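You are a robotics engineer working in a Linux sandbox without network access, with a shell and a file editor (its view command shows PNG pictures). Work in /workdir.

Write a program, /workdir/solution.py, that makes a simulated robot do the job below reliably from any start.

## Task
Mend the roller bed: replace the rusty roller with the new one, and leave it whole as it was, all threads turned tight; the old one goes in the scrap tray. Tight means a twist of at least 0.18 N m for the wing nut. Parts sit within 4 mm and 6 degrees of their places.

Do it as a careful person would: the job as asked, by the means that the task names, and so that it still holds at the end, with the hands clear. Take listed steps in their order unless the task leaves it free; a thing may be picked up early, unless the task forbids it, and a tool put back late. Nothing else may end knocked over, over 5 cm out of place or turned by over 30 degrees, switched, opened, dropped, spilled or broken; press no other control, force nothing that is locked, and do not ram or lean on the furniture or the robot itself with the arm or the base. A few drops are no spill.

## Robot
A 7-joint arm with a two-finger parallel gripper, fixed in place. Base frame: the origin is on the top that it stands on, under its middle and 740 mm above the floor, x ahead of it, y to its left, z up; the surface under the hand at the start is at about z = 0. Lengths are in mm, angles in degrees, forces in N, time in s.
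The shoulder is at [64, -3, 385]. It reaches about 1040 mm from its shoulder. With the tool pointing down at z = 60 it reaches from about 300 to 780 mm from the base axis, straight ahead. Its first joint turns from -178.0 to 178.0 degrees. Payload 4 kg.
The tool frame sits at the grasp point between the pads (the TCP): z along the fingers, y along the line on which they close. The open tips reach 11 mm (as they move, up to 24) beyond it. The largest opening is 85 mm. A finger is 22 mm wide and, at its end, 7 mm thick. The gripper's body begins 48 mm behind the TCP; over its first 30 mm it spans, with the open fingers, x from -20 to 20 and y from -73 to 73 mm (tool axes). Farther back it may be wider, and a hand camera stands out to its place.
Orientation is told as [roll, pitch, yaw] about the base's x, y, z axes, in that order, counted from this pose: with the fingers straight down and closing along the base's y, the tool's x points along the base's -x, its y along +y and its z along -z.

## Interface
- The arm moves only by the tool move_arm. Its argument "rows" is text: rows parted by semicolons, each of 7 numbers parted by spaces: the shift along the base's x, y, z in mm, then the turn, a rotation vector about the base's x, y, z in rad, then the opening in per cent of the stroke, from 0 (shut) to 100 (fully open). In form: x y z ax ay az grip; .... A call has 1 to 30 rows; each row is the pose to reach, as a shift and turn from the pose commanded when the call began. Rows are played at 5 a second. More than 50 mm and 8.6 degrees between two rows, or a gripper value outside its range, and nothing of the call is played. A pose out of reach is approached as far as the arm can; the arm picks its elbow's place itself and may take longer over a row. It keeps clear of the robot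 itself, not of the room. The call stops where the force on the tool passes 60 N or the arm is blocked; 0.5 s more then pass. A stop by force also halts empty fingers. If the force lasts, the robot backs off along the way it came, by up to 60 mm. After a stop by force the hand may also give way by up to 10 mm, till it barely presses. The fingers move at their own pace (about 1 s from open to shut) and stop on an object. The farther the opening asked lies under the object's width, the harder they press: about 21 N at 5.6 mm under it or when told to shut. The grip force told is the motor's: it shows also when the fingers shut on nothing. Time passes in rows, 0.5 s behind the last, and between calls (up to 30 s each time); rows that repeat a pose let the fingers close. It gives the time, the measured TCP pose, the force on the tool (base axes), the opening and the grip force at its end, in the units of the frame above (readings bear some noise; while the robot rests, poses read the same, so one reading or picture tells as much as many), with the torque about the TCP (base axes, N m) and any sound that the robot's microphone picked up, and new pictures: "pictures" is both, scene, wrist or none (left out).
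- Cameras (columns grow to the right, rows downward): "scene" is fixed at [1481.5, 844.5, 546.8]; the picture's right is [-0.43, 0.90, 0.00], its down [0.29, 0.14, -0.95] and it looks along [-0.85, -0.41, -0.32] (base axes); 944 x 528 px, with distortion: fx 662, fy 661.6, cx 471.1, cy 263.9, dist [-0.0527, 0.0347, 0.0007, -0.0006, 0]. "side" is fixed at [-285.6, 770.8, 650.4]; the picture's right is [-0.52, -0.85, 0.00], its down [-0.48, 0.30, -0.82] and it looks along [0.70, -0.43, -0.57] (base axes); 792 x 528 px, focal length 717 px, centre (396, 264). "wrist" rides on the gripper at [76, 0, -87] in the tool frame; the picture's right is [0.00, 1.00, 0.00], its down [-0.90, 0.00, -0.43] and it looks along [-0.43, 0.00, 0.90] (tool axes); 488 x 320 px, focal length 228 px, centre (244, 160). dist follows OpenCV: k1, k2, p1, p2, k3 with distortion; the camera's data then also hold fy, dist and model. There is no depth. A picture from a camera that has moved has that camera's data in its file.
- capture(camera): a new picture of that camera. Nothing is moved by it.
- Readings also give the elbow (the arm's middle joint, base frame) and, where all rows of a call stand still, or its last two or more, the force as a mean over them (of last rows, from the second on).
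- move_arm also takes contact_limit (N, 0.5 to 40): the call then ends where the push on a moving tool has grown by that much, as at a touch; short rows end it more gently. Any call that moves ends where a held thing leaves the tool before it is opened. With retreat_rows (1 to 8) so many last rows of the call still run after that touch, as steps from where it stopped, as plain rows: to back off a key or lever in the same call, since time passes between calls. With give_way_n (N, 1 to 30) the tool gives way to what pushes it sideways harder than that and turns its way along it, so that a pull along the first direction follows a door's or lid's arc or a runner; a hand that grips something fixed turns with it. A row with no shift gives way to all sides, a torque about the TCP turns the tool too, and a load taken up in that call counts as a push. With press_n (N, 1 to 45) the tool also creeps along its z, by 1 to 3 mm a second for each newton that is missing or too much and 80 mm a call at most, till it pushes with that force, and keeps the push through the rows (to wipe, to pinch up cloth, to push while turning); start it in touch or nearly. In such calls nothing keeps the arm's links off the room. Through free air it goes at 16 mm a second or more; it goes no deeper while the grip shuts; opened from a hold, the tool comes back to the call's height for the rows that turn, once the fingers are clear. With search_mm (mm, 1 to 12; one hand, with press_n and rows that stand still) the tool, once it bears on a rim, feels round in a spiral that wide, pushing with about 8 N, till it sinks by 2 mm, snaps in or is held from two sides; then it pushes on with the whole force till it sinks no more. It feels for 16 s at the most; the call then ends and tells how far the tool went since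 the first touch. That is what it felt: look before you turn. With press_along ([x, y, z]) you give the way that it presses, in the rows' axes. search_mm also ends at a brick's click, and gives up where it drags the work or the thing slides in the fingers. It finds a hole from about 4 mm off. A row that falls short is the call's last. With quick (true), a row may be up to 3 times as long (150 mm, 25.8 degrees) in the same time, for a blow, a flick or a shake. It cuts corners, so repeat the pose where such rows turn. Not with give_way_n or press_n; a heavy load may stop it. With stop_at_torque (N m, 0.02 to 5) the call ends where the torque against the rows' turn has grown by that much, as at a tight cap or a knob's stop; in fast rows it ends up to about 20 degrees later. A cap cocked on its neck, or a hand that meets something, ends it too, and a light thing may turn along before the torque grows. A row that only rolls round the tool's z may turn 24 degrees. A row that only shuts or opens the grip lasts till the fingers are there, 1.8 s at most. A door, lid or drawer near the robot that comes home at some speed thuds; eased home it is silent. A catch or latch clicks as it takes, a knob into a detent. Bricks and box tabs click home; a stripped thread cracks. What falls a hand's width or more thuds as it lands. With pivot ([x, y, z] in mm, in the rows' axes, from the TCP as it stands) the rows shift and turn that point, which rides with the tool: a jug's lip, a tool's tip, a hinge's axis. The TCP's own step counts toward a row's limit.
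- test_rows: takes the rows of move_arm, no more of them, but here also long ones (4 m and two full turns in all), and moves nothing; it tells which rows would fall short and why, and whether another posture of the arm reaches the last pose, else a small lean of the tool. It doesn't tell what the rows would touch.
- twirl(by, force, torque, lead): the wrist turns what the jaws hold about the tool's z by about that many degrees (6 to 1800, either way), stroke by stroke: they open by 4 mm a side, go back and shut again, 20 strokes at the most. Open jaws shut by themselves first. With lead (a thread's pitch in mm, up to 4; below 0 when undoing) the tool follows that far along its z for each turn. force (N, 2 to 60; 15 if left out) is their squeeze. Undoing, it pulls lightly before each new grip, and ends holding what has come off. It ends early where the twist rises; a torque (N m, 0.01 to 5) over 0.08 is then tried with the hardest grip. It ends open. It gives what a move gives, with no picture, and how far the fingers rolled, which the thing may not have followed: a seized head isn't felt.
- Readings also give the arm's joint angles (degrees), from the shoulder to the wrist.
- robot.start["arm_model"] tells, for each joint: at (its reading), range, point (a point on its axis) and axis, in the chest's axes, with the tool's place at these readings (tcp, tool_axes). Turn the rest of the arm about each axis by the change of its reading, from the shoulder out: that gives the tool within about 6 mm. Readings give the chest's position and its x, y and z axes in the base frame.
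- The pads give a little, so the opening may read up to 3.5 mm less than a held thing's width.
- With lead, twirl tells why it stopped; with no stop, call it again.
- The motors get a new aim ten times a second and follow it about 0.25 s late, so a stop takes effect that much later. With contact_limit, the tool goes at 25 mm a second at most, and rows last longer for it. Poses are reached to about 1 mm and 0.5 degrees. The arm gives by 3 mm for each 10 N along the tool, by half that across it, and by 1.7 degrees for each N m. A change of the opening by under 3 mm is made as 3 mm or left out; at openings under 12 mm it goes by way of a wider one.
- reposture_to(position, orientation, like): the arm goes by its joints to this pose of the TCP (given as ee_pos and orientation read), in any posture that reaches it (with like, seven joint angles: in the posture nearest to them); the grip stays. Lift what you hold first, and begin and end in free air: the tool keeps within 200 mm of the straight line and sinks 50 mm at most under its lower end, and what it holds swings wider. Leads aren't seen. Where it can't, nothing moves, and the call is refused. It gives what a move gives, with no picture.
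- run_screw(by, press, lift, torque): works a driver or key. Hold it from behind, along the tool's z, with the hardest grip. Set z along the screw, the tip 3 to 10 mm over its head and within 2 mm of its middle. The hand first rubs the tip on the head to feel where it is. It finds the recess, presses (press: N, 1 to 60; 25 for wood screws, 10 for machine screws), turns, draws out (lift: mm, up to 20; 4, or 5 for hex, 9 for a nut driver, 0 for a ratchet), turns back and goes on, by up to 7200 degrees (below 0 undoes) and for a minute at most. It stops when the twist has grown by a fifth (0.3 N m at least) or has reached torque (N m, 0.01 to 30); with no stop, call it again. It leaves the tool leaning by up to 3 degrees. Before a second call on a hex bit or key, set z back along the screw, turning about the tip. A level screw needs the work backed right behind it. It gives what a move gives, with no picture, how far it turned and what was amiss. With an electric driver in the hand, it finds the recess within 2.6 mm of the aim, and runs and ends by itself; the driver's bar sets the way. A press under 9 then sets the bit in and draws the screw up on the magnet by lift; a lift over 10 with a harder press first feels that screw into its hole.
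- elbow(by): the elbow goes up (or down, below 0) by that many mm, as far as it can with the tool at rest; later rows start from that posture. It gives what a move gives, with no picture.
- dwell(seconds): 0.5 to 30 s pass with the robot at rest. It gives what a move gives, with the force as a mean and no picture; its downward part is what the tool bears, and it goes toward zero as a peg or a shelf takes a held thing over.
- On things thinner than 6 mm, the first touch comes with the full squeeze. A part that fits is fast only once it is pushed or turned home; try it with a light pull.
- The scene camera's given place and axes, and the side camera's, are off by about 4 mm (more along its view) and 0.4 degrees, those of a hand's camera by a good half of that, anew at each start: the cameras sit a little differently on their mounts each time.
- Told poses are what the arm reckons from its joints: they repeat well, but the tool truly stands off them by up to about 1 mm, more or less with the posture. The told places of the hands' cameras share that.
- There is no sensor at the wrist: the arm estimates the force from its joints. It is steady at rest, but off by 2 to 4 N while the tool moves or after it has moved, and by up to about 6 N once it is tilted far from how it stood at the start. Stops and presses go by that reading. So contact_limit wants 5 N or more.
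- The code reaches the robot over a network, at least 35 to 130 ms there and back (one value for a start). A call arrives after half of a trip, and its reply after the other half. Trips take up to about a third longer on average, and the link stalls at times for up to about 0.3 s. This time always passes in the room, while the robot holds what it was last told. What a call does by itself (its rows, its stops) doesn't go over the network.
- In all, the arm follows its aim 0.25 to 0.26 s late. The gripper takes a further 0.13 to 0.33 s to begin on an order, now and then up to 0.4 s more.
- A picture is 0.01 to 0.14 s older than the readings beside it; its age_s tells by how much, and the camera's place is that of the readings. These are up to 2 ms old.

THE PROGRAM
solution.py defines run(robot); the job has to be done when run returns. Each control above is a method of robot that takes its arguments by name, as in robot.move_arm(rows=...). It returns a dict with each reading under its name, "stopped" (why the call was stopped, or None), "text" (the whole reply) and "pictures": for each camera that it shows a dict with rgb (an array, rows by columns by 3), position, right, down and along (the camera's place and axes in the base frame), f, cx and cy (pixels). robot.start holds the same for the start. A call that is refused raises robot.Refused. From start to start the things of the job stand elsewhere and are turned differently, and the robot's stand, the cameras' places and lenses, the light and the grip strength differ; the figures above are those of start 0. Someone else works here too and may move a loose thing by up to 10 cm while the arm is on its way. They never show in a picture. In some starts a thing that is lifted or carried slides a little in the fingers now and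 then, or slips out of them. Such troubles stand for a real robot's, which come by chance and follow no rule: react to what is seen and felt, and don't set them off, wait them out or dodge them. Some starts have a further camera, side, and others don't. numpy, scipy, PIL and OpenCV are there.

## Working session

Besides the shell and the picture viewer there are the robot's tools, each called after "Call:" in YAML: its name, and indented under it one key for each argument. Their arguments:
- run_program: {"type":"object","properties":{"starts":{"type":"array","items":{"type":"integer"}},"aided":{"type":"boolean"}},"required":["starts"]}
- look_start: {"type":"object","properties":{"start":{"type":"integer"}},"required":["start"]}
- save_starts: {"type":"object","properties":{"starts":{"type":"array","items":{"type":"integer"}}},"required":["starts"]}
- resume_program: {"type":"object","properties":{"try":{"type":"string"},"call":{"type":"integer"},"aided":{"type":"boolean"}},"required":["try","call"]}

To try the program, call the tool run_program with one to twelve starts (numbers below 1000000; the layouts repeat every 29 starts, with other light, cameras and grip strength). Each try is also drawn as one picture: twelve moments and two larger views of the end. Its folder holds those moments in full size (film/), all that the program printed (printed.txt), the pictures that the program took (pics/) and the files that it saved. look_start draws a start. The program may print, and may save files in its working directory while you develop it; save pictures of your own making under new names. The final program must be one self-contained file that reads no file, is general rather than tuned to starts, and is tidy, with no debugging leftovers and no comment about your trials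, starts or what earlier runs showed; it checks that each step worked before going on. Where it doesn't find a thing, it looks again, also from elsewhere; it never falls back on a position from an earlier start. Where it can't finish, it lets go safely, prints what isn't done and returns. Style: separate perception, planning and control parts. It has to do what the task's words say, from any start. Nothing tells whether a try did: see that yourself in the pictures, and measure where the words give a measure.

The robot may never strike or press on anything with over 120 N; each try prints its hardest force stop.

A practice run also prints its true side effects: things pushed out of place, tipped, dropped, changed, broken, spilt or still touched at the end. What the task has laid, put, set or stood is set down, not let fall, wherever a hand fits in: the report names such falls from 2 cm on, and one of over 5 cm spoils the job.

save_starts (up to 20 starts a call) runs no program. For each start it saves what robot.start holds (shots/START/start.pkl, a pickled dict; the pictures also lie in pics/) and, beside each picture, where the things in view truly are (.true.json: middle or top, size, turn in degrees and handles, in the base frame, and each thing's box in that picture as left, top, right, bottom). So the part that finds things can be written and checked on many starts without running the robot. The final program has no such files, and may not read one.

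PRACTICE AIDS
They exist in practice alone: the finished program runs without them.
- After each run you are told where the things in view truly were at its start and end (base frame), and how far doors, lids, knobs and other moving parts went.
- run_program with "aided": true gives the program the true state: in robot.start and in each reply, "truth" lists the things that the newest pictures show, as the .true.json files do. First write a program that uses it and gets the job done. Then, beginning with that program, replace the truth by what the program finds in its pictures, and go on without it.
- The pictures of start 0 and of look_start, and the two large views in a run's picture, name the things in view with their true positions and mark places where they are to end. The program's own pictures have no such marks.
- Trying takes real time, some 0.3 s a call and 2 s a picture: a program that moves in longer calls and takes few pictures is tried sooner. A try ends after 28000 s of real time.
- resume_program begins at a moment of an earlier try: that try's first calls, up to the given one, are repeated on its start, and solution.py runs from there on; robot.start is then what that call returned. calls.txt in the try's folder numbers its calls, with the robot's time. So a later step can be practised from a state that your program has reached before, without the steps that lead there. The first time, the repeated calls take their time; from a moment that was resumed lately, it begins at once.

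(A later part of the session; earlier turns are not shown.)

```bash
cd /workdir && cat src/00_head.py src/05_shapes.py src/10_view.py
```

```text
"""Mend the roller bed: swap the rusty roller for the new one and rebuild the bed.

Perception finds the things in the pictures, planning chooses grips, parking places
and paths, control moves the arm, and the job strings the steps together.
Lengths are in mm, angles in degrees, and everything is in the robot's base frame
unless it is said to be in a thing's own frame.
"""
import copy
import functools
import itertools
from dataclasses import dataclass

import cv2
import numpy as np
from scipy import ndimage
from scipy.spatial.transform import Rotation


class Trouble(Exception):
    """A step cannot be done."""


class Setback(Trouble):
    """A step went wrong, but may be tried again."""


class Blocked(Setback):
    """The hand does not get where it should."""


class Lost(Setback):
    """A thing is not where it should be, on the bench or in the hand."""

    def __init__(self, thing):
        super().__init__(f"the {thing.kind.name} is not where it should be")
        thing.lost = True


# ======================================================================================
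# Geometry
# ======================================================================================

def turn(axis, degrees):
    """Rotation matrix about the axis 'x', 'y' or 'z'."""
    return Rotation.from_euler(axis, degrees, degrees=True).as_matrix()


def wrap(degrees, period=360.0):
    return (degrees + period / 2) % period - period / 2


def unit(vector):
    return vector / np.linalg.norm(vector, axis=-1, keepdims=True)


def grid(xs, ys, zs):
    """All combinations of the given coordinates, as rows."""
    return np.stack(np.meshgrid(xs, ys, zs, indexing="ij"), -1).reshape(-1, 3).astype(float)


def disc(centre, radius, step):
    """Grid points on the bench around a centre."""
    offsets = np.arange(-radius, radius + 1, step)
    points = grid(offsets, offsets, [0])
    return points[np.linalg.norm(points, axis=1) <= radius] + (centre[0], centre[1], 0)


def with_yaws(centres, yaws):
    """Level poses, as rows of x, y and yaw."""
    return np.column_stack([np.repeat(centres[:, :2], len(yaws), 0), np.tile(yaws, len(centres))])


def placed(poses, points):
    """Points of a thing's frame for each of many level poses."""
    c, s = np.cos(np.radians(poses[:, 2:])), np.sin(np.radians(poses[:, 2:]))
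    x, y, z = points.T
    return np.stack([poses[:, :1] + c * x - s * y, poses[:, 1:2] + s * x + c * y, z + 0 * c], -1)


class Pose:
    """A frame: its origin p and its axes, the columns of R."""

    def __init__(self, p=(0, 0, 0), R=None):
        self.p = np.array(p, float)
        self.R = np.eye(3) if R is None else np.array(R, float)

    @staticmethod
    def flat(x, y, yaw, z=0.0):
        return Pose((x, y, z), turn("z", yaw))

    @property
    def yaw(self):
        return float(np.degrees(np.arctan2(self.R[1, 0], self.R[0, 0])))

    @property
    def tilt(self):
        return float(np.degrees(np.arccos(np.clip(self.R[2, 2], -1, 1))))

    def __call__(self, points):
        return np.asarray(points, float) @ self.R.T + self.p

    def __matmul__(self, other):
        return Pose(self(other.p), self.R @ other.R)

    def inverse(self):
        return Pose(-self.R.T @ self.p, self.R.T)

    def local(self, points):
        return (np.asarray(points, float) - self.p) @ self.R

    def shifted(self, shift):
        return Pose(self.p + shift, self.R)

    def raised(self, height):
        return self.shifted((0, 0, height))

    def at_height(self, z):
        return self.raised(z - self.p[2])

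    def backed(self, distance):
        """This frame moved back along its own z."""
        return self.shifted(-distance * self.R[:, 2])

    def turned(self, axis, degrees):
        """This frame turned about one of its own axes."""
        return Pose(self.p, self.R @ turn(axis, degrees))

    def swung(self, point, spin):
        """This frame turned about a point by a rotation matrix."""
        return Pose(point + spin @ (self.p - point), spin @ self.R)

    def nudged(self, change):
        """This frame moved in its own axes by three shifts and three turns."""
        return self @ Pose(change[:3], Rotation.from_rotvec(np.radians(change[3:])).as_matrix())

    def toward(self, other, share):
        spin = Rotation.from_matrix(self.R.T @ other.R).as_rotvec()
        return Pose(self.p + share * (other.p - self.p), self.R @ Rotation.from_rotvec(share * spin).as_matrix())

    def distance(self, other):
        return float(np.linalg.norm(other.p - self.p))

    def angle(self, other):
        return float(np.degrees(Rotation.from_matrix(other.R @ self.R.T).magnitude()))

    def near(self, other, distance, angle):
        return self.distance(other) < distance and self.angle(other) < angle


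class Box:
    """A box between two corners of a frame."""

    def __init__(self, low, high, frame=Pose()):
        self.low, self.high, self.frame = np.minimum(low, high) * 1.0, np.maximum(low, high) * 1.0, frame

    @staticmethod
    def standing(length, width, top, x=0.0, y=0.0, foot=0.0):
        return Box((x - length / 2, y - width / 2, foot), (x + length / 2, y + width / 2, top))

    def points(self, count=2):
        """A lattice through the box; by default its corners."""
        return self.frame(grid(*np.linspace(self.low, self.high, count).T))


def moved(boxes, pose):
    return [Box(box.low, box.high, pose @ box.frame) for box in boxes]


class Solids:
    """Boxes, stacked for quick tests."""

    def __init__(self, boxes):
        self.centres = np.array([box.frame((box.low + box.high) / 2) for box in boxes])
        self.axes = np.array([box.frame.R for box in boxes])
        self.halves = np.array([(box.high - box.low) / 2 for box in boxes])

    def hold(self, points):
        """Which of the points lie within these boxes."""
        local = np.einsum("pfi,fia->pfa", points[:, None] - self.centres, self.axes)
        return (np.abs(local) < self.halves).all(-1).any(-1)

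    def gap(self, pose, fixed):
        """The least gap between these boxes, riding on a pose, and fixed ones; below 0 if they meet."""
        axes = pose.R @ self.axes
        apart = fixed.centres - pose(self.centres)[:, None]
        cosines = np.abs(axes.transpose(0, 2, 1)[:, None] @ fixed.axes)
        own = np.abs(apart @ axes) - self.halves[:, None] - np.einsum("mfab,fb->mfa", cosines, fixed.halves)
        other = (np.abs(np.einsum("mfi,fib->mfb", apart, fixed.axes)) - fixed.halves
                 - np.einsum("mfab,ma->mfb", cosines, self.halves))
        return float(np.maximum(own.max(-1), other.max(-1)).min())


# ======================================================================================
# The shapes of the things. The bed's frame has x along the guides, its origin on the
# bench. A part's frame has x along it; its origin is under its middle, a roller's in it.
# ======================================================================================

RAIL_Y, RAIL_TOP, PIN_X, PIN_TOP = 95.0, 54.0, 132.5, 70.0
GUIDE_SIZE, BRIDGE_SIZE = (300.0, 24.0, 28.0), (216.0, 32.0, 30.0)
PIN_HOLE_RADIUS, STUD_HOLE_RADIUS = 4.5, 5.15
GUIDE_TOP = RAIL_TOP + GUIDE_SIZE[2]
BRIDGE_TOP = GUIDE_TOP + BRIDGE_SIZE[2]
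STUD_TOP, THREAD_TOP, PITCH = 127.0, 119.7, 1.25
SLOTS_X, SLOT_Z = (-96.0, -32.0, 32.0, 96.0), 47.0
ROLLER_RADIUS, ROLLER_BODY, ROLLER_LENGTH = 19.0, 156.0, 200.0
NUT_SIZE, HUB_TOP, WING_HALF, WING_TIP_Z = (40.0, 17.0, 21.7), 10.8, 1.9, 14.7
FOOT_RADIUS, HUB_RADIUS, BORE_RADIUS = 8.3, 6.8, 3.5
REST_SIZE = (130.0, 70.0, 8.0)
TRAY_SIZE, TRAY_FLOOR = (260.0, 130.0, 40.0), 4.0
LEAFLET_WIDTH, LEAFLET_DEPTH, LEAFLET_SHEET, LEAFLET_LEAN = 420.0, 193.0, 300.0, 27.7

# Seen from the side: the corners (x, z) of the half at x > 0, from the foot up.
GUIDE_PROFILE = [(0, 0), (150, 0), (150, 28), (0, 28)]
BRIDGE_PROFILE = [(0, 18), (82, 18), (82, 0), (108, 0), (108, 30), (0, 30)]
NUT_PROFILE = [(0, 0), (8.3, 0), (8, 2), (17.5, 6), (20, 12), (20, 17.5), (17.5, 21.7), (13.8, 21.7), (6.5, 11), (0, 11)]

FRAME_BOXES = ([Box.standing(GUIDE_SIZE[0], GUIDE_SIZE[1], RAIL_TOP, y=y) for y in (-RAIL_Y, RAIL_Y)]
               + [Box.standing(34, 274, 12, x=x) for x in (-127, 127)]
               + [Box.standing(8, 8, STUD_TOP, y=y) for y in (-RAIL_Y, RAIL_Y)]
               + [Box.standing(8, 8, PIN_TOP, x, y) for x in (-PIN_X, PIN_X) for y in (-RAIL_Y, RAIL_Y)])
ROLLER_BOXES = [Box.standing(ROLLER_BODY + 4, 2 * ROLLER_RADIUS, ROLLER_RADIUS, foot=-ROLLER_RADIUS),
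                Box.standing(ROLLER_LENGTH, 10, 5, foot=-5)]
REST_BOXES = [Box.standing(*REST_SIZE)] + [Box.standing(17, 62, 20, x=x) for x in (-56.5, 56.5)]
TRAY_BOXES = ([Box.standing(TRAY_SIZE[0], 5, TRAY_SIZE[2], y=side * (TRAY_SIZE[1] - 5) / 2) for side in (-1, 1)]
              + [Box.standing(5, TRAY_SIZE[1], TRAY_SIZE[2], x=end * (TRAY_SIZE[0] - 5) / 2) for end in (-1, 1)]
              + [Box.standing(*TRAY_SIZE[:2], TRAY_FLOOR)])
LEAFLET_BOXES = [Box((-LEAFLET_WIDTH / 2, 0, 0), (LEAFLET_WIDTH / 2, 6, LEAFLET_SHEET), Pose(R=turn("x", -LEAFLET_LEAN))),
                 Box.standing(LEAFLET_WIDTH, LEAFLET_DEPTH - 100, 190, y=LEAFLET_DEPTH / 2 + 50)]
STAND_BOXES = [Box.standing(240, 436, 97, foot=55), Box.standing(230, 230, 55),
               Box.standing(70, 70, 900, y=150), Box.standing(110, 110, 420, x=60)]


def tip_reach(opening):
    """How far the finger tips stand beyond the TCP."""
    return float(np.interp(opening, (0, 24, 38, 50, 68, 85), (24, 24, 22.5, 20.5, 16.5, 11)))


def finger_boxes(opening):
    """The fingers and their links, in the tool's frame."""
    half, tip = opening / 2, tip_reach(opening)
    boxes = [Box((-20, -58 - half / 3, -95), (20, 58 + half / 3, tip - 75))]
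    for side in (-1, 1):
        boxes += [Box((-11, side * half, tip - 14), (11, side * (half + 7.5), tip)),
                  Box((-11, side * half, tip - 38), (11, side * (half + 13), tip - 14)),
                  Box((-18, side * (half + 1), tip - 46), (18, side * (half + 22), tip - 38)),
                  Box((-18, side * (half + 1), tip - 75), (18, side * (half + 32), tip - 46))]
    return boxes


def hand_boxes(opening):
    """The fingers, the gripper's body with what is mounted on it, and the wrist."""
    return finger_boxes(opening) + [Box((-20, -30, -76), (20, 30, -48)),
                                    Box((-62, -40, -150), (40, 40, -76)), Box((35, -16, -125), (100, 16, -80)),
                                    Box((0, -48, -170), (88, 48, -135)), Box((-55, -55, -365), (55, 55, -140))]


class Edges:
    """Points on the border of a patch that is bright in a tone, with the border's run and outward way."""

    def __init__(self, tone, points, runs, outs):
        self.tone, self.points = tone, np.asarray(points, float)
        self.runs = np.broadcast_to(runs, self.points.shape).astype(float)
        self.outs = np.broadcast_to(outs, self.points.shape).astype(float)

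    def only(self, keep):
        return Edges(self.tone, self.points[keep], self.runs[keep], self.outs[keep])

    def moved(self, pose):
        return Edges(self.tone, pose(self.points), self.runs @ pose.R.T, self.outs @ pose.R.T)

    def facing_away(self, eye):
        """The part whose side face is hidden from the eye, so that the border is a clean one."""
        return self.only(np.sum(unit(eye - self.points) * self.outs, 1) < 0.03)


def rectangle(tone, length, width, z, corner=3.0):
    """The sides and the ends of a level rectangle."""
    sides = grid(np.linspace(-1, 1, int(length / 4)) * (length / 2 - corner), [-width / 2, width / 2], [z])
    ends = grid([-length / 2, length / 2], np.linspace(-1, 1, int(width / 2.5)) * (width / 2 - corner), [z])
    return [Edges(tone, sides, (1, 0, 0), np.sign(sides) * (0, 1, 0)), Edges(tone, ends, (0, 1, 0), np.sign(ends) * (1, 0, 0))]


def circle(tone, centre, radius, hollow=False, count=16):
    angles = np.arange(count) * 2 * np.pi / count
    rays = np.column_stack([np.cos(angles), np.sin(angles), 0 * angles])
    return Edges(tone, centre + radius * rays, np.cross((0, 0, 1), rays), -rays if hollow else rays)


def bar_outline(tone, size, holes, eye):
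    return ([edges.facing_away(eye) for edges in rectangle(tone, *size)]
            + [circle(tone, (x, 0, size[2]), radius, hollow=True) for x, radius in holes])


def guide_outline(eye):
    return bar_outline("white", GUIDE_SIZE, [(-PIN_X, PIN_HOLE_RADIUS), (0, STUD_HOLE_RADIUS), (PIN_X, PIN_HOLE_RADIUS)], eye)


def bridge_outline(eye):
    return bar_outline("yellow", BRIDGE_SIZE, [(-RAIL_Y, STUD_HOLE_RADIUS), (RAIL_Y, STUD_HOLE_RADIUS)], eye)


def bed_outline(eye):
    """The edges of the whole bed that its nuts and bridge leave free."""
    seat = Pose.flat(0, 0, 90, GUIDE_TOP)
    outline = [edges.moved(seat) for edges in bar_outline("yellow", BRIDGE_SIZE, (), seat.local(eye))]
    for y in (-RAIL_Y, RAIL_Y):
        seat = Pose((0, y, RAIL_TOP))
        outline += [edges.only(np.abs(edges.points[:, 0]) > 35).moved(seat) for edges in guide_outline(seat.local(eye))]
    return outline


def roller_outline(tone, eye):
    """The two sides of a roller and the near halves of its end rims."""
    def rays(angles):
        return np.column_stack([0 * angles, np.sin(angles), np.cos(angles)])

    toward, graze = np.arctan2(eye[1], eye[2]), np.arccos(min(1.0, ROLLER_RADIUS / np.hypot(eye[1], eye[2])))
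    sides = np.repeat(rays(toward + np.array([-graze, graze])), 24, 0)
    along = np.tile(grid(np.linspace(-1, 1, 24) * (ROLLER_BODY / 2 - 4), [0], [0]), (2, 1))
    arc = rays(toward + np.linspace(-0.7, 0.7, 12) * graze)
    return ([Edges(tone, along + ROLLER_RADIUS * sides, (1, 0, 0), sides)]
            + [Edges(tone, ROLLER_RADIUS * arc + (end * ROLLER_BODY / 2, 0, 0), np.cross((1, 0, 0), arc), (end, 0, 0))
               for end in (-1, 1)])


def nut_outline(eye):
    """The ring on top of the hub and the tips of the wings."""
    ring = circle("steel", (0, 0, HUB_TOP), HUB_RADIUS, count=24)
    tips = grid([-17, -16, -15, -14, 14, 15, 16, 17], [-WING_HALF, WING_HALF], [NUT_SIZE[2]])
    return [ring.only(np.abs(ring.points[:, 1]) > 2.5), circle("steel", (0, 0, HUB_TOP), BORE_RADIUS, hollow=True),
            Edges("steel", tips, (1, 0, 0), np.sign(tips) * (0, 1, 0))]


def upturned_nut_outline(eye):
    """The ring of the foot and the lower rims of the wings."""
    ring = circle("steel", (0, 0, 0), FOOT_RADIUS, count=24)
    rims = grid([-16, -14.5, -13, -11.5, 11.5, 13, 14.5, 16], [-WING_HALF, WING_HALF], [0])
    rims[:, 2] = np.interp(np.abs(rims[:, 0]), *np.transpose(NUT_PROFILE[2:4]))
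    return [ring.only(np.abs(ring.points[:, 1]) > 2.5), circle("steel", (0, 0, 0), BORE_RADIUS, hollow=True),
            Edges("steel", rims, (1, 0, 0), np.sign(rims) * (0, 1, 0))]


def side_outline(tone, profile, y, step):
    """The border of a part's side face, which lies at this y: its steep stretches, its upper and its lower ones."""
    rows = []
    for (x0, z0), (x1, z1) in zip(profile, profile[1:]):
        length = np.hypot(x1 - x0, z1 - z0)
        count, dx, dz = int(np.ceil(length / min(step, length / 4 + 1))), (x1 - x0) / length, (z1 - z0) / length
        rows += [[(end * (x0 + dx * s), y, z0 + dz * s), (end * dx, 0, dz), (end * dz, 0, -dx)]
                 for s in (np.arange(count) + 0.5) * length / count for end in (-1, 1)]
    edges = Edges(tone, *np.transpose(rows, (1, 0, 2)))
    steep = np.abs(edges.outs[:, 0]) > 0.7
    return [edges.only(steep)] + [edges.only(~steep & (way * edges.outs[:, 2] > 0)) for way in (1, -1)]


def tray_outline(eye):
    return [edges.only(way * edges.outs.sum(1) > 0).facing_away(eye)
            for edges in rectangle("red", *TRAY_SIZE, corner=15) for way in (-1, 1)]


def rest_outline(eye):
    return rectangle("wood", *REST_SIZE)


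def leaflet_outline(eye):
    """The foot and the lower sides of the sheet. Its frame lies at the middle of its foot, y to its back."""
    slope = turn("x", -LEAFLET_LEAN)[:, 2]
    foot = Edges("white", grid(np.linspace(-0.48, 0.48, 40) * LEAFLET_WIDTH, [0], [2]), (1, 0, 0), (0, -1, 0))
    return [foot] + [Edges("white", np.outer(np.linspace(10, 200, 20), slope) + (side * LEAFLET_WIDTH / 2, 0, 0),
                           slope, (side, 0, 0)) for side in (-1, 1)]


@dataclass(frozen=True, eq=False)
class Kind:
    """What things of one sort share. A part that lies on its side is a sort of its own."""
    name: str
    boxes: list
    outline: object
    grain: float                # the step of a search for it
    width: float = 0.0          # between the pads
    grip: tuple = (0, 0, 0)     # the TCP's usual place in its frame
    shifts: tuple = (0,)        # how far from there it may be taken, along its x
    round: bool = False
    symmetric: bool = True      # the same when turned half round
    upright: object = None      # if it lies on its side: the Kind that it is when it stands,
    standing: Pose = None       # and the frame of that Kind in its own

    @property
    def lying_z(self):
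        """The height of its frame over what it lies on."""
        return ROLLER_RADIUS if self.round else 0.0

    @property
    def reach(self):
        """How far it spreads from its frame."""
        return max(np.linalg.norm(box.points()[:, :2], axis=1).max() for box in self.boxes)

    @property
    def core(self):
        """Points well inside its main body."""
        box = self.boxes[0]
        margin = np.minimum(6, (box.high - box.low) / 2)
        return Box(box.low + margin, box.high - margin, box.frame).points(9)

    @property
    def small(self):
        return self.reach < 40


def toppled_bar(kind, tone, profile, width, grip):
    """A bar that lies on its side. It is taken by the upper rims of its top and its underside."""
    _, thickness, height = kind.boxes[0].high - kind.boxes[0].low
    standing = Pose((0, height / 2, thickness / 2), turn("x", 90))
    border = [edges.moved(standing) for edges in side_outline(tone, profile, thickness / 2, 4)]
    arch = border[2].only(np.abs(border[2].points[:, 1]) < height / 2 - 1)
    return Kind(kind.name, moved(kind.boxes, standing), lambda eye: [edges.facing_away(eye) for edges in border] + [arch],
                kind.grain, width, grip, (0, 15, -15, 30), False, not len(arch.points), kind, standing)


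def toppled_nut(roll, tilt):
    """A nut that rests on its hub and one wing, or on both wings. It is taken by the wing tips, which lie over its frame."""
    axes = turn("z", 90) @ turn("y", roll) @ turn("x", tilt)
    hull = np.concatenate([circle("steel", (0, 0, z), 8).points for z in (0, HUB_TOP)]
                          + [grid([-x, x], [-WING_HALF, WING_HALF], [z]) for x, z in NUT_PROFILE]) @ axes.T
    standing = Pose((-WING_TIP_Z * axes[0, 2], 0, -hull[:, 2].min()), axes)
    border = side_outline("steel", NUT_PROFILE, WING_HALF, 1.5)
    wings = [edges.only(np.abs(edges.points[:, 0]) > FOOT_RADIUS) for edges in border]
    foot_line = border[2].only(border[2].points[:, 2] == 0)

    def outline(eye):
        groups = upturned_nut_outline(eye)
        if tilt < 150:
            groups = wings + (groups[:2] if unit(standing.local(eye))[2] < -0.3 else [foot_line])
        return [edges.moved(standing) for edges in groups]

    return Kind(NUT.name, [Box(hull.min(0) + standing.p, hull.max(0) + standing.p)], outline,
                NUT.grain, 39.4, (0, 0, 23), (0,), False, False, NUT, standing)


NUT = Kind("wing nut", [Box.standing(*NUT_SIZE)], nut_outline, 2.2, 16.7, (0, 0, 26))
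GUIDE = Kind("side guide", [Box.standing(*GUIDE_SIZE)], guide_outline, 7, 24, (0, 0, 30), (0, 25, -25, 50))
BRIDGE = Kind("bridge", [Box.standing(*BRIDGE_SIZE)], bridge_outline, 9, 32, (16, 0, 32), (0, 20, -32, -52))
NEW_ROLLER, RUSTY_ROLLER = (
    Kind(name, ROLLER_BOXES, functools.partial(roller_outline, tone), 11, 38, (4, 0, 10), (0, 12, 24, 36, 48), True)
    for name, tone in (("new roller", "steel"), ("rusty roller", "rust")))
TRAY = Kind("scrap tray", TRAY_BOXES, tray_outline, 20)
REST = Kind("roller rest", REST_BOXES, rest_outline, 8)
LEAFLET = Kind("leaflet", LEAFLET_BOXES, leaflet_outline, 20, symmetric=False)
TOPPLED = {NUT: [toppled_nut(-17, 90), toppled_nut(17, 90), toppled_nut(0, 118), toppled_nut(0, 179)],
           GUIDE: [toppled_bar(GUIDE, "white", GUIDE_PROFILE, 28, (0, 0, 41))],
           BRIDGE: [toppled_bar(BRIDGE, "yellow", BRIDGE_PROFILE, 12, (0, -9, 44))]}


@dataclass(eq=False)
class Thing:
    """One thing of the job: where it is, where it belongs on the bed and where it is to wait."""
    kind: Kind
    pose: Pose
    seat: Pose = None
    parking: Pose = None
    lost: bool = False
    tried: tuple = ()           # the tool's poses in which the fingers have failed to take it

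    @property
    def boxes(self):
        return moved(self.kind.boxes, self.pose)

    @property
    def seated(self):
        return self.pose is self.seat


# ======================================================================================
# Perception: pictures
# ======================================================================================

def ramp(value, low, high):
    return np.clip((value - low) / (high - low), 0.0, 1.0)


def band(value, low, high, soft):
    return ramp(value, low - soft, low) * ramp(value, high + soft, high)


def read(image, pixels):
    """Values of an image at pixels; those of its border outside it."""
    flat = pixels.reshape(-1, 2).astype(np.float32)
    padded = np.pad(flat, ((0, 1024 - len(flat) % 1024), (0, 0))).reshape(-1, 1024, 2)
    values = cv2.remap(image, padded, None, cv2.INTER_LINEAR, borderMode=cv2.BORDER_REPLICATE)
    return values.reshape((-1,) + image.shape[2:])[:len(flat)].reshape(pixels.shape[:-1] + image.shape[2:])


class View:
    """A picture with its camera. `mount` corrects the told place of the camera.

    `cover` holds for each pixel the height up to which known things hide what lies that way.
    """

    TONES = {"white": [(0.1, 0.3, 0.6)], "yellow": [(0.5, 0.5, -1.0)], "steel": [(-0.6, 0.3, 1.0)],
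             "rust": [(2.5, -1.5, -1.0), (0.0, 10.0, -10.0)], "wood": [(1.5, -0.6, -0.9)], "red": [(1.0, -0.7, -0.3)]}
    OPEN, HIDDEN = -50.0, 5000.0

    def __init__(self, picture, mount=np.zeros(6)):
        self.rgb = np.asarray(picture["rgb"], np.float32) / 255
        axes = np.column_stack([picture[k] for k in ("right", "down", "along")])
        self.told = Pose(picture["position"], Rotation.from_matrix(axes).as_matrix())
        self.set_mount(mount)
        self.focal = np.array([picture["f"], picture.get("fy", picture["f"])])
        self.centre = np.array([picture["cx"], picture["cy"]]) - 0.5
        self.dist = np.array(picture["dist"], float)[:5] if "dist" in picture else None
        inside = np.full(np.subtract(self.rgb.shape[:2], 2), self.OPEN, np.float32)
        self.cover = np.pad(inside, 1, constant_values=self.HIDDEN)
        self._tones, self._colours = {}, {}

    def set_mount(self, mount):
        self.mount, self.camera = mount, self.told.nudged(mount)

    def behind(self, boxes, wholly=False):
        """This view with boxes in the way, which hide what is not higher than they are, or else all."""
        view = copy.copy(self)
        view.cover = self.cover.copy()
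        for points in sorted((box.points(5) for box in boxes), key=lambda points: points[:, 2].max()):
            top = self.HIDDEN if wholly else points[:, 2].max() + 3
            points = points[self.camera.local(points)[:, 2] > 10]
            if len(points):
                cv2.fillConvexPoly(view.cover, cv2.convexHull(np.round(self.project(points)).astype(np.int32)), top)
        view.cover = np.maximum(view.cover, self.cover)
        return view

    def project(self, points):
        """Pixels of points; those behind the camera land far outside the picture."""
        q = self.camera.local(points)
        depth = np.where(q[..., 2] > 1, q[..., 2], np.nan)
        x, y = q[..., 0] / depth, q[..., 1] / depth
        if self.dist is not None:
            k1, k2, p1, p2, k3 = self.dist
            r2 = x * x + y * y
            gain = 1 + r2 * (k1 + r2 * (k2 + r2 * k3))
            x, y = (x * gain + 2 * p1 * x * y + p2 * (r2 + 2 * x * x),
                    y * gain + p1 * (r2 + 2 * y * y) + 2 * p2 * x * y)
        pixels = np.stack([x, y], -1) * self.focal + self.centre
        return np.clip(np.nan_to_num(pixels, nan=-1e4), -1e4, 1e4)

    def on_plane(self, pixels, z):
        """Where the rays of pixels meet a level plane."""
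        xy = (np.asarray(pixels, float).reshape(-1, 2) - self.centre) / self.focal
        if self.dist is not None:
            xy = cv2.undistortPoints(xy[:, None], np.eye(3), self.dist)[:, 0]
        rays = np.column_stack([xy, np.ones(len(xy))]) @ self.camera.R.T
        return self.camera.p + rays * (z - self.camera.p[2]) / np.minimum(rays[:, 2:], -1e-3)

    def sample(self, image, points):
        return read(image, self.project(points))

    def sees(self, points):
        return self.sample(self.cover, points) < points[..., 2]

    def tone(self, name):
        """A grey picture in which things of one kind stand out bright: the least of some mixes of red, green and blue."""
        if name not in self._tones:
            self._tones[name] = np.min([self.rgb @ np.float32(weights) for weights in self.TONES[name]], 0)
        return self._tones[name]

    def colour(self, name):
        """How well each pixel has a named colour, from 0 to 1."""
        if not self._colours:
            hue, sat, val = cv2.split(cv2.cvtColor(cv2.GaussianBlur(self.rgb, (0, 0), 0.7), cv2.COLOR_RGB2HSV))
            hue = wrap(hue)
            self._colours.update(yellow=band(hue, 36, 58, 6) * ramp(sat, 0.3, 0.45) * ramp(val, 0.2, 0.35),
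                                 rust=band(hue, 8, 28, 5) * ramp(sat, 0.45, 0.58) * ramp(val, 0.1, 0.18),
                                 white=ramp(sat, 0.25, 0.15) * ramp(val, 0.45, 0.65))
        return self._colours[name].astype(np.float32)


def colour_share(views, name, points):
    """For sets of points (last but one axis), the mean of a colour in the view that shows most of it."""
    return np.max([(view.sample(view.colour(name), points) * view.sees(points)).mean(-1) for view in views], 0)


def blobs(mask, least):
    """Pixel lists (column, row) of the connected patches of a mask, largest first."""
    count, labels, stats, _ = cv2.connectedComponentsWithStats(mask.astype(np.uint8))
    order = sorted(range(1, count), key=lambda i: -stats[i, cv2.CC_STAT_AREA])
    return [np.argwhere(labels == i)[:, ::-1] for i in order if stats[i, cv2.CC_STAT_AREA] >= least]
```

```bash
cd /workdir && cat src/11_fit.py src/12_find.py
```

```text
# ======================================================================================
# Perception: finding a shape and fitting its edges
# ======================================================================================

def climb(score, start, steps, rounds):
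    """Improve a level pose (x, y, yaw) by ever finer searches around it."""
    best, steps = np.array(start, float), np.array(steps, float)
    around = grid(*[np.arange(-2, 3)] * 3)
    for _ in range(rounds):
        poses = best + around * steps
        values = score(poses) - 1e-6 * np.abs(around).sum(1)
        best, steps = poses[np.argmax(values)], steps / 2
    return best, float(values.max())


def spot(views, kind, centres, rest, count):
    """The poses near the given centres at which a thing's outline best fits the pictures.

    `rest` is the thing's pose over a level frame on the bench.
    """
    groups = [edges.moved(rest) for edges in kind.outline(np.array([0.0, 0.0, 1e5]))]
    points, outs = (np.concatenate(parts) for parts in zip(*[(edges.points, edges.outs) for edges in groups]))

    def score(poses, step, most):
        some = np.unique(np.linspace(0, len(points) - 1, most).astype(int))
        inner, outer = (placed(poses, points[some] + way * step * outs[some]) for way in (-1, 1))
        total = 0.0
        for view in views:
            image, pixels = view.tone(groups[0].tone), view.project(inner)
            fall = read(image, pixels) - view.sample(image, outer)
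            total += ((ramp(fall, 0.02, 0.15) - 0.35) * (read(view.cover, pixels) < inner[..., 2])).mean(1)
        return total

    grain = kind.grain
    steps = np.array([grain, grain, np.degrees(grain / kind.reach)])
    poses = with_yaws(centres, np.arange(0, 180 if kind.symmetric else 360, 1.5 * steps[2]))
    scores = np.concatenate([score(poses[i:i + 4000], grain, 32) for i in range(0, len(poses), 4000)])
    found = []
    while len(found) < count and scores.max() > 0:
        start = poses[np.argmax(scores)]
        scores[np.linalg.norm(poses[:, :2] - start[:2], axis=1) < 3 * grain] = 0
        start, _ = climb(lambda p: score(p, 0.6 * grain, 120), start, steps / 2, 2)
        found.append(climb(lambda p: score(p, 0.3 * grain, 120), start, steps / 4, 2)[0])
    return [Pose.flat(*pose) @ rest for pose in found]


def match_edges(view, pose, edges, span):
    """For the edge points in sight: the points, where the picture's edge lies, its normal and its strength."""
    seen = edges.moved(pose)
    pixels = view.project(seen.points)
    run = view.project(seen.points + 0.5 * seen.runs) - pixels
    run /= np.linalg.norm(run, axis=1, keepdims=True) + 1e-9
    normal = run[:, ::-1] * (1, -1)
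    normal *= np.sign(np.sum(normal * (view.project(seen.points + 0.5 * seen.outs) - pixels), 1))[:, None]
    keep = np.max([read(view.cover, pixels + k * normal) for k in (-2, 2)], 0) < seen.points[:, 2]
    pixels, run, normal = pixels[keep], run[keep], normal[keep]
    steps = np.arange(-span - 1, span + 1.1, 0.5)
    lines = pixels[:, None] + steps[:, None] * normal[:, None]
    profile = np.mean([read(view.tone(edges.tone), lines + k * run[:, None]) for k in (-0.7, 0, 0.7)], 0)
    fall, steps = profile[:, :-2] - profile[:, 2:], steps[1:-1]
    peak = 1 + np.argmax((fall * np.exp(-0.5 * (steps / span) ** 2))[:, 1:-1], 1)
    before, top, after = (fall[np.arange(len(peak)), peak + k] for k in (-1, 0, 1))
    offset = steps[peak] + np.clip(0.25 * (after - before) / np.maximum(2 * top - before - after, 1e-6), -0.5, 0.5)
    return edges.points[keep], pixels + offset[:, None] * normal, normal, ramp(top, 0.015, 0.08)


def fit_edges(views, outline, pose, slack, spans=(8, 4, 2), mount_slack=None, fewest=2):
    """Refine a pose, and on request the camera mount that the views share, by the thing's edges.

    `outline(eye)` gives the thing's Edges; the slacks are the expected errors along and about each axis.
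    Returns the pose and how well the pictures bear it out, from 0 to 1; -1 with under `fewest` Edges in sight.
    """
    scale = np.r_[slack, np.zeros(6) if mount_slack is None else mount_slack]
    free, state, mount = np.flatnonzero(scale), np.zeros(12), views[0].mount

    def apply(values):
        for view in views if mount_slack is not None else ():
            view.set_mount(mount + values[6:])
        return pose.nudged(values[:6])

    def misses(values):
        at = apply(values)
        return np.concatenate([np.sum((view.project(at(points)) - found) * normal, 1)
                               for view, (points, found, normal, _) in matches])

    for span in spans:
        at = apply(state)
        matches = [(view, match_edges(view, at, edges, span))
                   for view in views for edges in outline(at.local(view.camera.p)) if len(edges.points)]
        matches = [(view, match) for view, match in matches if len(match[0]) >= 5]
        if len(matches) < fewest:
            return at, -1.0
        strength = np.concatenate([match[3] for _, match in matches])
        for tolerance in (span / 2, span / 4, span / 4):
            miss = misses(state)
            slopes = np.column_stack([(misses(state + 0.01 * np.eye(12)[i]) - miss) / 0.01 for i in free])
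            weighted = slopes.T * strength / (1 + (miss / tolerance) ** 2) ** 2
            prior = scale[free] ** -2.0
            state[free] -= np.linalg.solve(weighted @ slopes + np.diag(prior), weighted @ miss + prior * state[free])
    borne_out = (np.abs(misses(state)) < 1.3) & (strength > 0.25)
    groups = np.split(borne_out, np.cumsum([len(match[0]) for _, match in matches])[:-1])
    return apply(state), float(np.mean([group.mean() for group in groups]))


# ======================================================================================
# Perception: the things of the job
# ======================================================================================

FAINT, SURE, CLEAR = 0.56, 0.68, 0.85     # qualities of a fit: worth a closer look, enough to go by, beyond doubt
MOUNT_SLACK = (2.5, 2.5, 2.5, 0.3, 0.3, 0.3)


def spot_bed(views):
    """Rough poses that the whole bed may have, the likeliest first, from its bridge and guides."""
    bridge = grid([-9, 9], np.linspace(-80, 80, 9), [BRIDGE_TOP - 4])
    beside = grid([-45, 45], np.linspace(-60, 60, 4), [BRIDGE_TOP + 12])
    along = np.r_[np.linspace(-142, -40, 5), np.linspace(40, 142, 5)]
    guides = grid(along, [-RAIL_Y, RAIL_Y], [GUIDE_TOP - 3])
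    outside = np.r_[grid(along, [-RAIL_Y - 30, RAIL_Y + 30], [GUIDE_TOP]),
                    grid([-170, 170], [-RAIL_Y, RAIL_Y], [GUIDE_TOP])]

    def score(view, poses):
        def share(name, points):
            return colour_share([view], name, placed(poses, points))
        return (share("yellow", bridge) + share("white", guides)
                - 0.3 * share("yellow", beside) - 0.5 * share("white", outside)) / 2

    found = []
    for view in views:
        for blob in blobs(view.colour("yellow") > 0.5, 60)[:4]:
            centre = view.on_plane(blob, BRIDGE_TOP - 5).mean(0)
            if 200 < np.hypot(*centre[:2]) < 1000:
                poses = with_yaws(disc(centre, 60, 12), np.arange(0, 180, 5))
                start = poses[np.argmax(score(view, poses))]
                found.append(climb(lambda p: score(view, p), start, (6, 6, 2.5), 4))
    found.sort(key=lambda f: -f[1])
    return [Pose.flat(*pose) for pose, quality in found if quality > 0.45]


def find_bed(view):
    """The bed's pose in one view from above, or None."""
    for rough in spot_bed([view]):
        pose, quality = fit_edges([view], bed_outline, rough, (10, 10, 3, 0, 0, 5), spans=(8, 6, 4, 2))
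        if quality > 0.5:
            return pose.at_height(0)
    return None


def calibrate(views, bed):
    """The bed's exact pose and the hand camera's mount, from views of the bed from several sides."""
    bed, quality = fit_edges(views, bed_outline, bed, (5, 5, 1, 0, 0, 2), mount_slack=MOUNT_SLACK)
    if quality < 0.55:
        raise Trouble("the bed does not look as it should")
    return bed, views[0].mount


def find_rusty_slot(views, bed):
    """Where along the bed the rusty roller lies."""
    tops = np.array([grid(x + np.array([-8, 0, 8]), np.linspace(-60, 60, 9), [SLOT_Z + 17]) for x in SLOTS_X])
    rust = colour_share(views, "rust", bed(tops))
    if rust.max() < 0.3:
        raise Trouble("no roller of the bed looks rusty")
    return SLOTS_X[int(np.argmax(rust))]


def find_wings(view, seat):
    """The way in which the wings of a nut on its stud point."""
    yaws = np.arange(0.0, 180.0, 3.0)
    poses = with_yaws(seat.p[None], yaws)
    wings, beside = (placed(poses, grid([-17, -15, -13, 13, 15, 17], across, [seat.p[2] + NUT_SIZE[2] - 1]))
                     for across in ([-0.7, 0.7], [-5, 5]))
    image = -view.tone("yellow")
    contrast = np.abs(view.sample(image, wings).reshape(len(yaws), 6, 2).mean(2)
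                      - view.sample(image, beside).reshape(len(yaws), 6, 2).mean(2)).mean(1)
    return float(yaws[np.argmax(contrast)])


@dataclass
class Sighting:
    """How a thing may lie, and how well the pictures bear that out."""
    quality: float
    kind: Kind
    pose: Pose


def lying_slack(kind):
    """How far off a thing that lies somewhere may be from a first guess."""
    return (8, 8, 6, 0, 2, 5) if kind.round else (8, 8, 0.5, 0, 0, 8)


def sightings(views, kind, centre, radius, rest=Pose(), slack=None, count=4):
    """How a thing may lie within a radius of a point, the likeliest first."""
    guesses = spot(views[:3], kind, disc(centre, radius, 1.25 * kind.grain), rest.raised(kind.lying_z), count)
    fits = [fit_edges(views, kind.outline, guess, slack or lying_slack(kind), (10, 6, 4, 2) if slack else (6, 4, 2))
            for guess in guesses]
    return sorted((Sighting(quality, kind, pose) for pose, quality in fits), key=lambda seen: -seen.quality)


def search(views, kind, centre, radius, least=SURE):
    """The pose of a thing that stands on the bench within a radius of a point, or None."""
    return next((seen.pose for seen in sightings(views, kind, centre, radius) if seen.quality > least), None)


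def has_its_colour(views, seen):
    """Whether a sighting has the colour of its kind. Steel has none of its own."""
    groups = seen.kind.outline(np.array([0.0, 0.0, 1e5]))
    if groups[0].tone not in ("white", "yellow", "rust"):
        return True
    points = seen.pose(np.concatenate([edges.points - 3 * edges.outs for edges in groups]))
    shares = np.concatenate([view.sample(view.colour(groups[0].tone), points)[view.sees(points)] for view in views])
    return shares.sum() >= 0.2 * len(shares)


def can_lie_so(seen, others):
    """Whether a sighting keeps out of the other things and, if it is a nut above the bench, has one of them under it."""
    afloat = seen.kind.small and seen.pose.p[2] > 10 and not others.hold(seen.pose(grid([-8, 0, 8], [-8, 0, 8], [-6, -12]))).any()
    return not afloat and others.hold(seen.pose(seen.kind.core)).mean() < 0.15


def search_fallen(views, kind, centre, radius, others):
    """The likeliest Sighting, or None, of a part that may lie anyhow: upright or on its side, on the bench or on `others`."""
    if kind is NUT:
        rests, slack = [Pose((0, 0, z)) for z in (8, 54, 82, 112)], (8, 8, 5, 0, 0, 8)
    else:
        rests = [Pose((0, 0, z), turn("y", pitch)) for z, pitch in
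                 ((0, 0), (30, 0), (60, 0), (25, -11), (25, 11), (45, -22), (45, 22), (65, -11), (65, 11))]
        slack = (10, 10, 15, 0 if kind.round else 6, 10, 8)
    best, most = None, 0.0
    for raised, guesses in enumerate([[()], [(rest, slack, 2) for rest in rests]]):
        for way, guess in itertools.product([kind] + TOPPLED.get(kind, []), guesses):
            for seen in sightings(views, way, centre, radius, *guess):
                merit = seen.quality - 0.06 * raised - 0.06 * (way is not kind and kind is not NUT)
                if merit > most and has_its_colour(views, seen) and can_lie_so(seen, others):
                    best, most = seen, merit
        if best and best.quality > CLEAR:
            break
    if best and not kind.round and best.pose.p[2] < 4 and best.pose.tilt < 8:
        level_pose = Pose.flat(*best.pose.p[:2], best.pose.yaw)
        best.pose = fit_edges(views, best.kind.outline, level_pose, lying_slack(kind))[0]
    return best


def recheck(views, kind, pose):
    """The exact pose of a thing that should lie about here, or None if it is seen not to."""
    seen, quality = fit_edges(views, kind.outline, pose, lying_slack(kind), fewest=1)
    if quality > 0.6:
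        return seen
    return pose if quality < 0 or (kind.small and quality > 0.25) else None


def find_in_hand(view, tool, kind, hold):
    """The pose of a held thing in the tool's frame, where it may have slid from `hold`; None if unclear.

    A nut is too small to show its height or tilt, so only its place and turn are fitted.
    """
    if kind is NUT:
        slack, starts = (3, 0.5, 0, 0, 0, 10), [hold.turned("z", wrap(hold.yaw, 180) + yaw) for yaw in (0, -22, 22)]
    else:
        slack = (5, 0.5, 3, 0, 4, 0.7)
        starts = [Pose((along, 0, down), turn("y", tilt)) @ hold
                  for tilt, along, down in itertools.product((0, -8, 8, -16, 16, -25, 25, -35, 35), (0, -5, 5, -10, 10), (0, 6))]
    best, most = None, SURE
    for start in starts:
        pose, quality = fit_edges([view], kind.outline, tool @ start, slack)
        if quality > most:
            best, most = tool.inverse() @ pose, quality
        if most > CLEAR:
            break
    return best


class Bench:
    """A map of the bench top around the bed: how far it reaches and where it was seen bare."""

    CELL, REACH = 4.0, 560.0

    def __init__(self, views, bed):
        self.corner = bed.p[:2] - self.REACH
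        offsets = np.arange(0, 2 * self.REACH, self.CELL)
        points = grid(self.corner[0] + offsets, self.corner[1] + offsets, [0]).reshape(len(offsets), -1, 3)
        points = points.transpose(1, 0, 2)
        bare = np.zeros(points.shape[:2], bool)
        guides = bed(grid([-110, -80, -50, 50, 80, 110], [-RAIL_Y, RAIL_Y], [GUIDE_TOP]))
        for view in views:
            if view.sees(guides).sum() >= 3:
                white = np.median(view.sample(view.rgb, guides[view.sees(guides)]), 0)
                red, green, blue = np.moveaxis(view.sample(cv2.blur(view.rgb, (3, 3)), points) / white + 0.01, -1, 0)
                warmth = np.log(red / blue)
                bare |= view.sees(points) & (warmth > 0.14) & (warmth < 0.65) & (red > green) & (red > 0.08) & (red < 0.7)
        self.bare = ndimage.binary_closing(ndimage.binary_opening(bare, iterations=2), iterations=2)
        patches = blobs(self.bare, 300)
        if not patches:
            raise Trouble("no free bench is in sight")
        self.top = np.zeros(bare.shape, np.uint8)
        cv2.fillConvexPoly(self.top, cv2.convexHull(np.concatenate(patches).astype(np.int32)), 1)

    def cells(self, points):
        return (points[..., :2] - self.corner) / self.CELL

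    def distance_map(self, inside):
        """For each cell, how far it lies within a region."""
        return (ndimage.distance_transform_edt(np.pad(inside, 1))[1:-1, 1:-1] * self.CELL - self.CELL / 2).astype(np.float32)

    def room_map(self, boxes):
        """For each cell, how far it lies from the boxes, seen from above."""
        free = np.ones(self.top.shape, np.uint8)
        for box in boxes:
            cv2.fillConvexPoly(free, cv2.convexHull(np.round(self.cells(box.points())).astype(np.int32)), 0)
        return self.distance_map(free)
```

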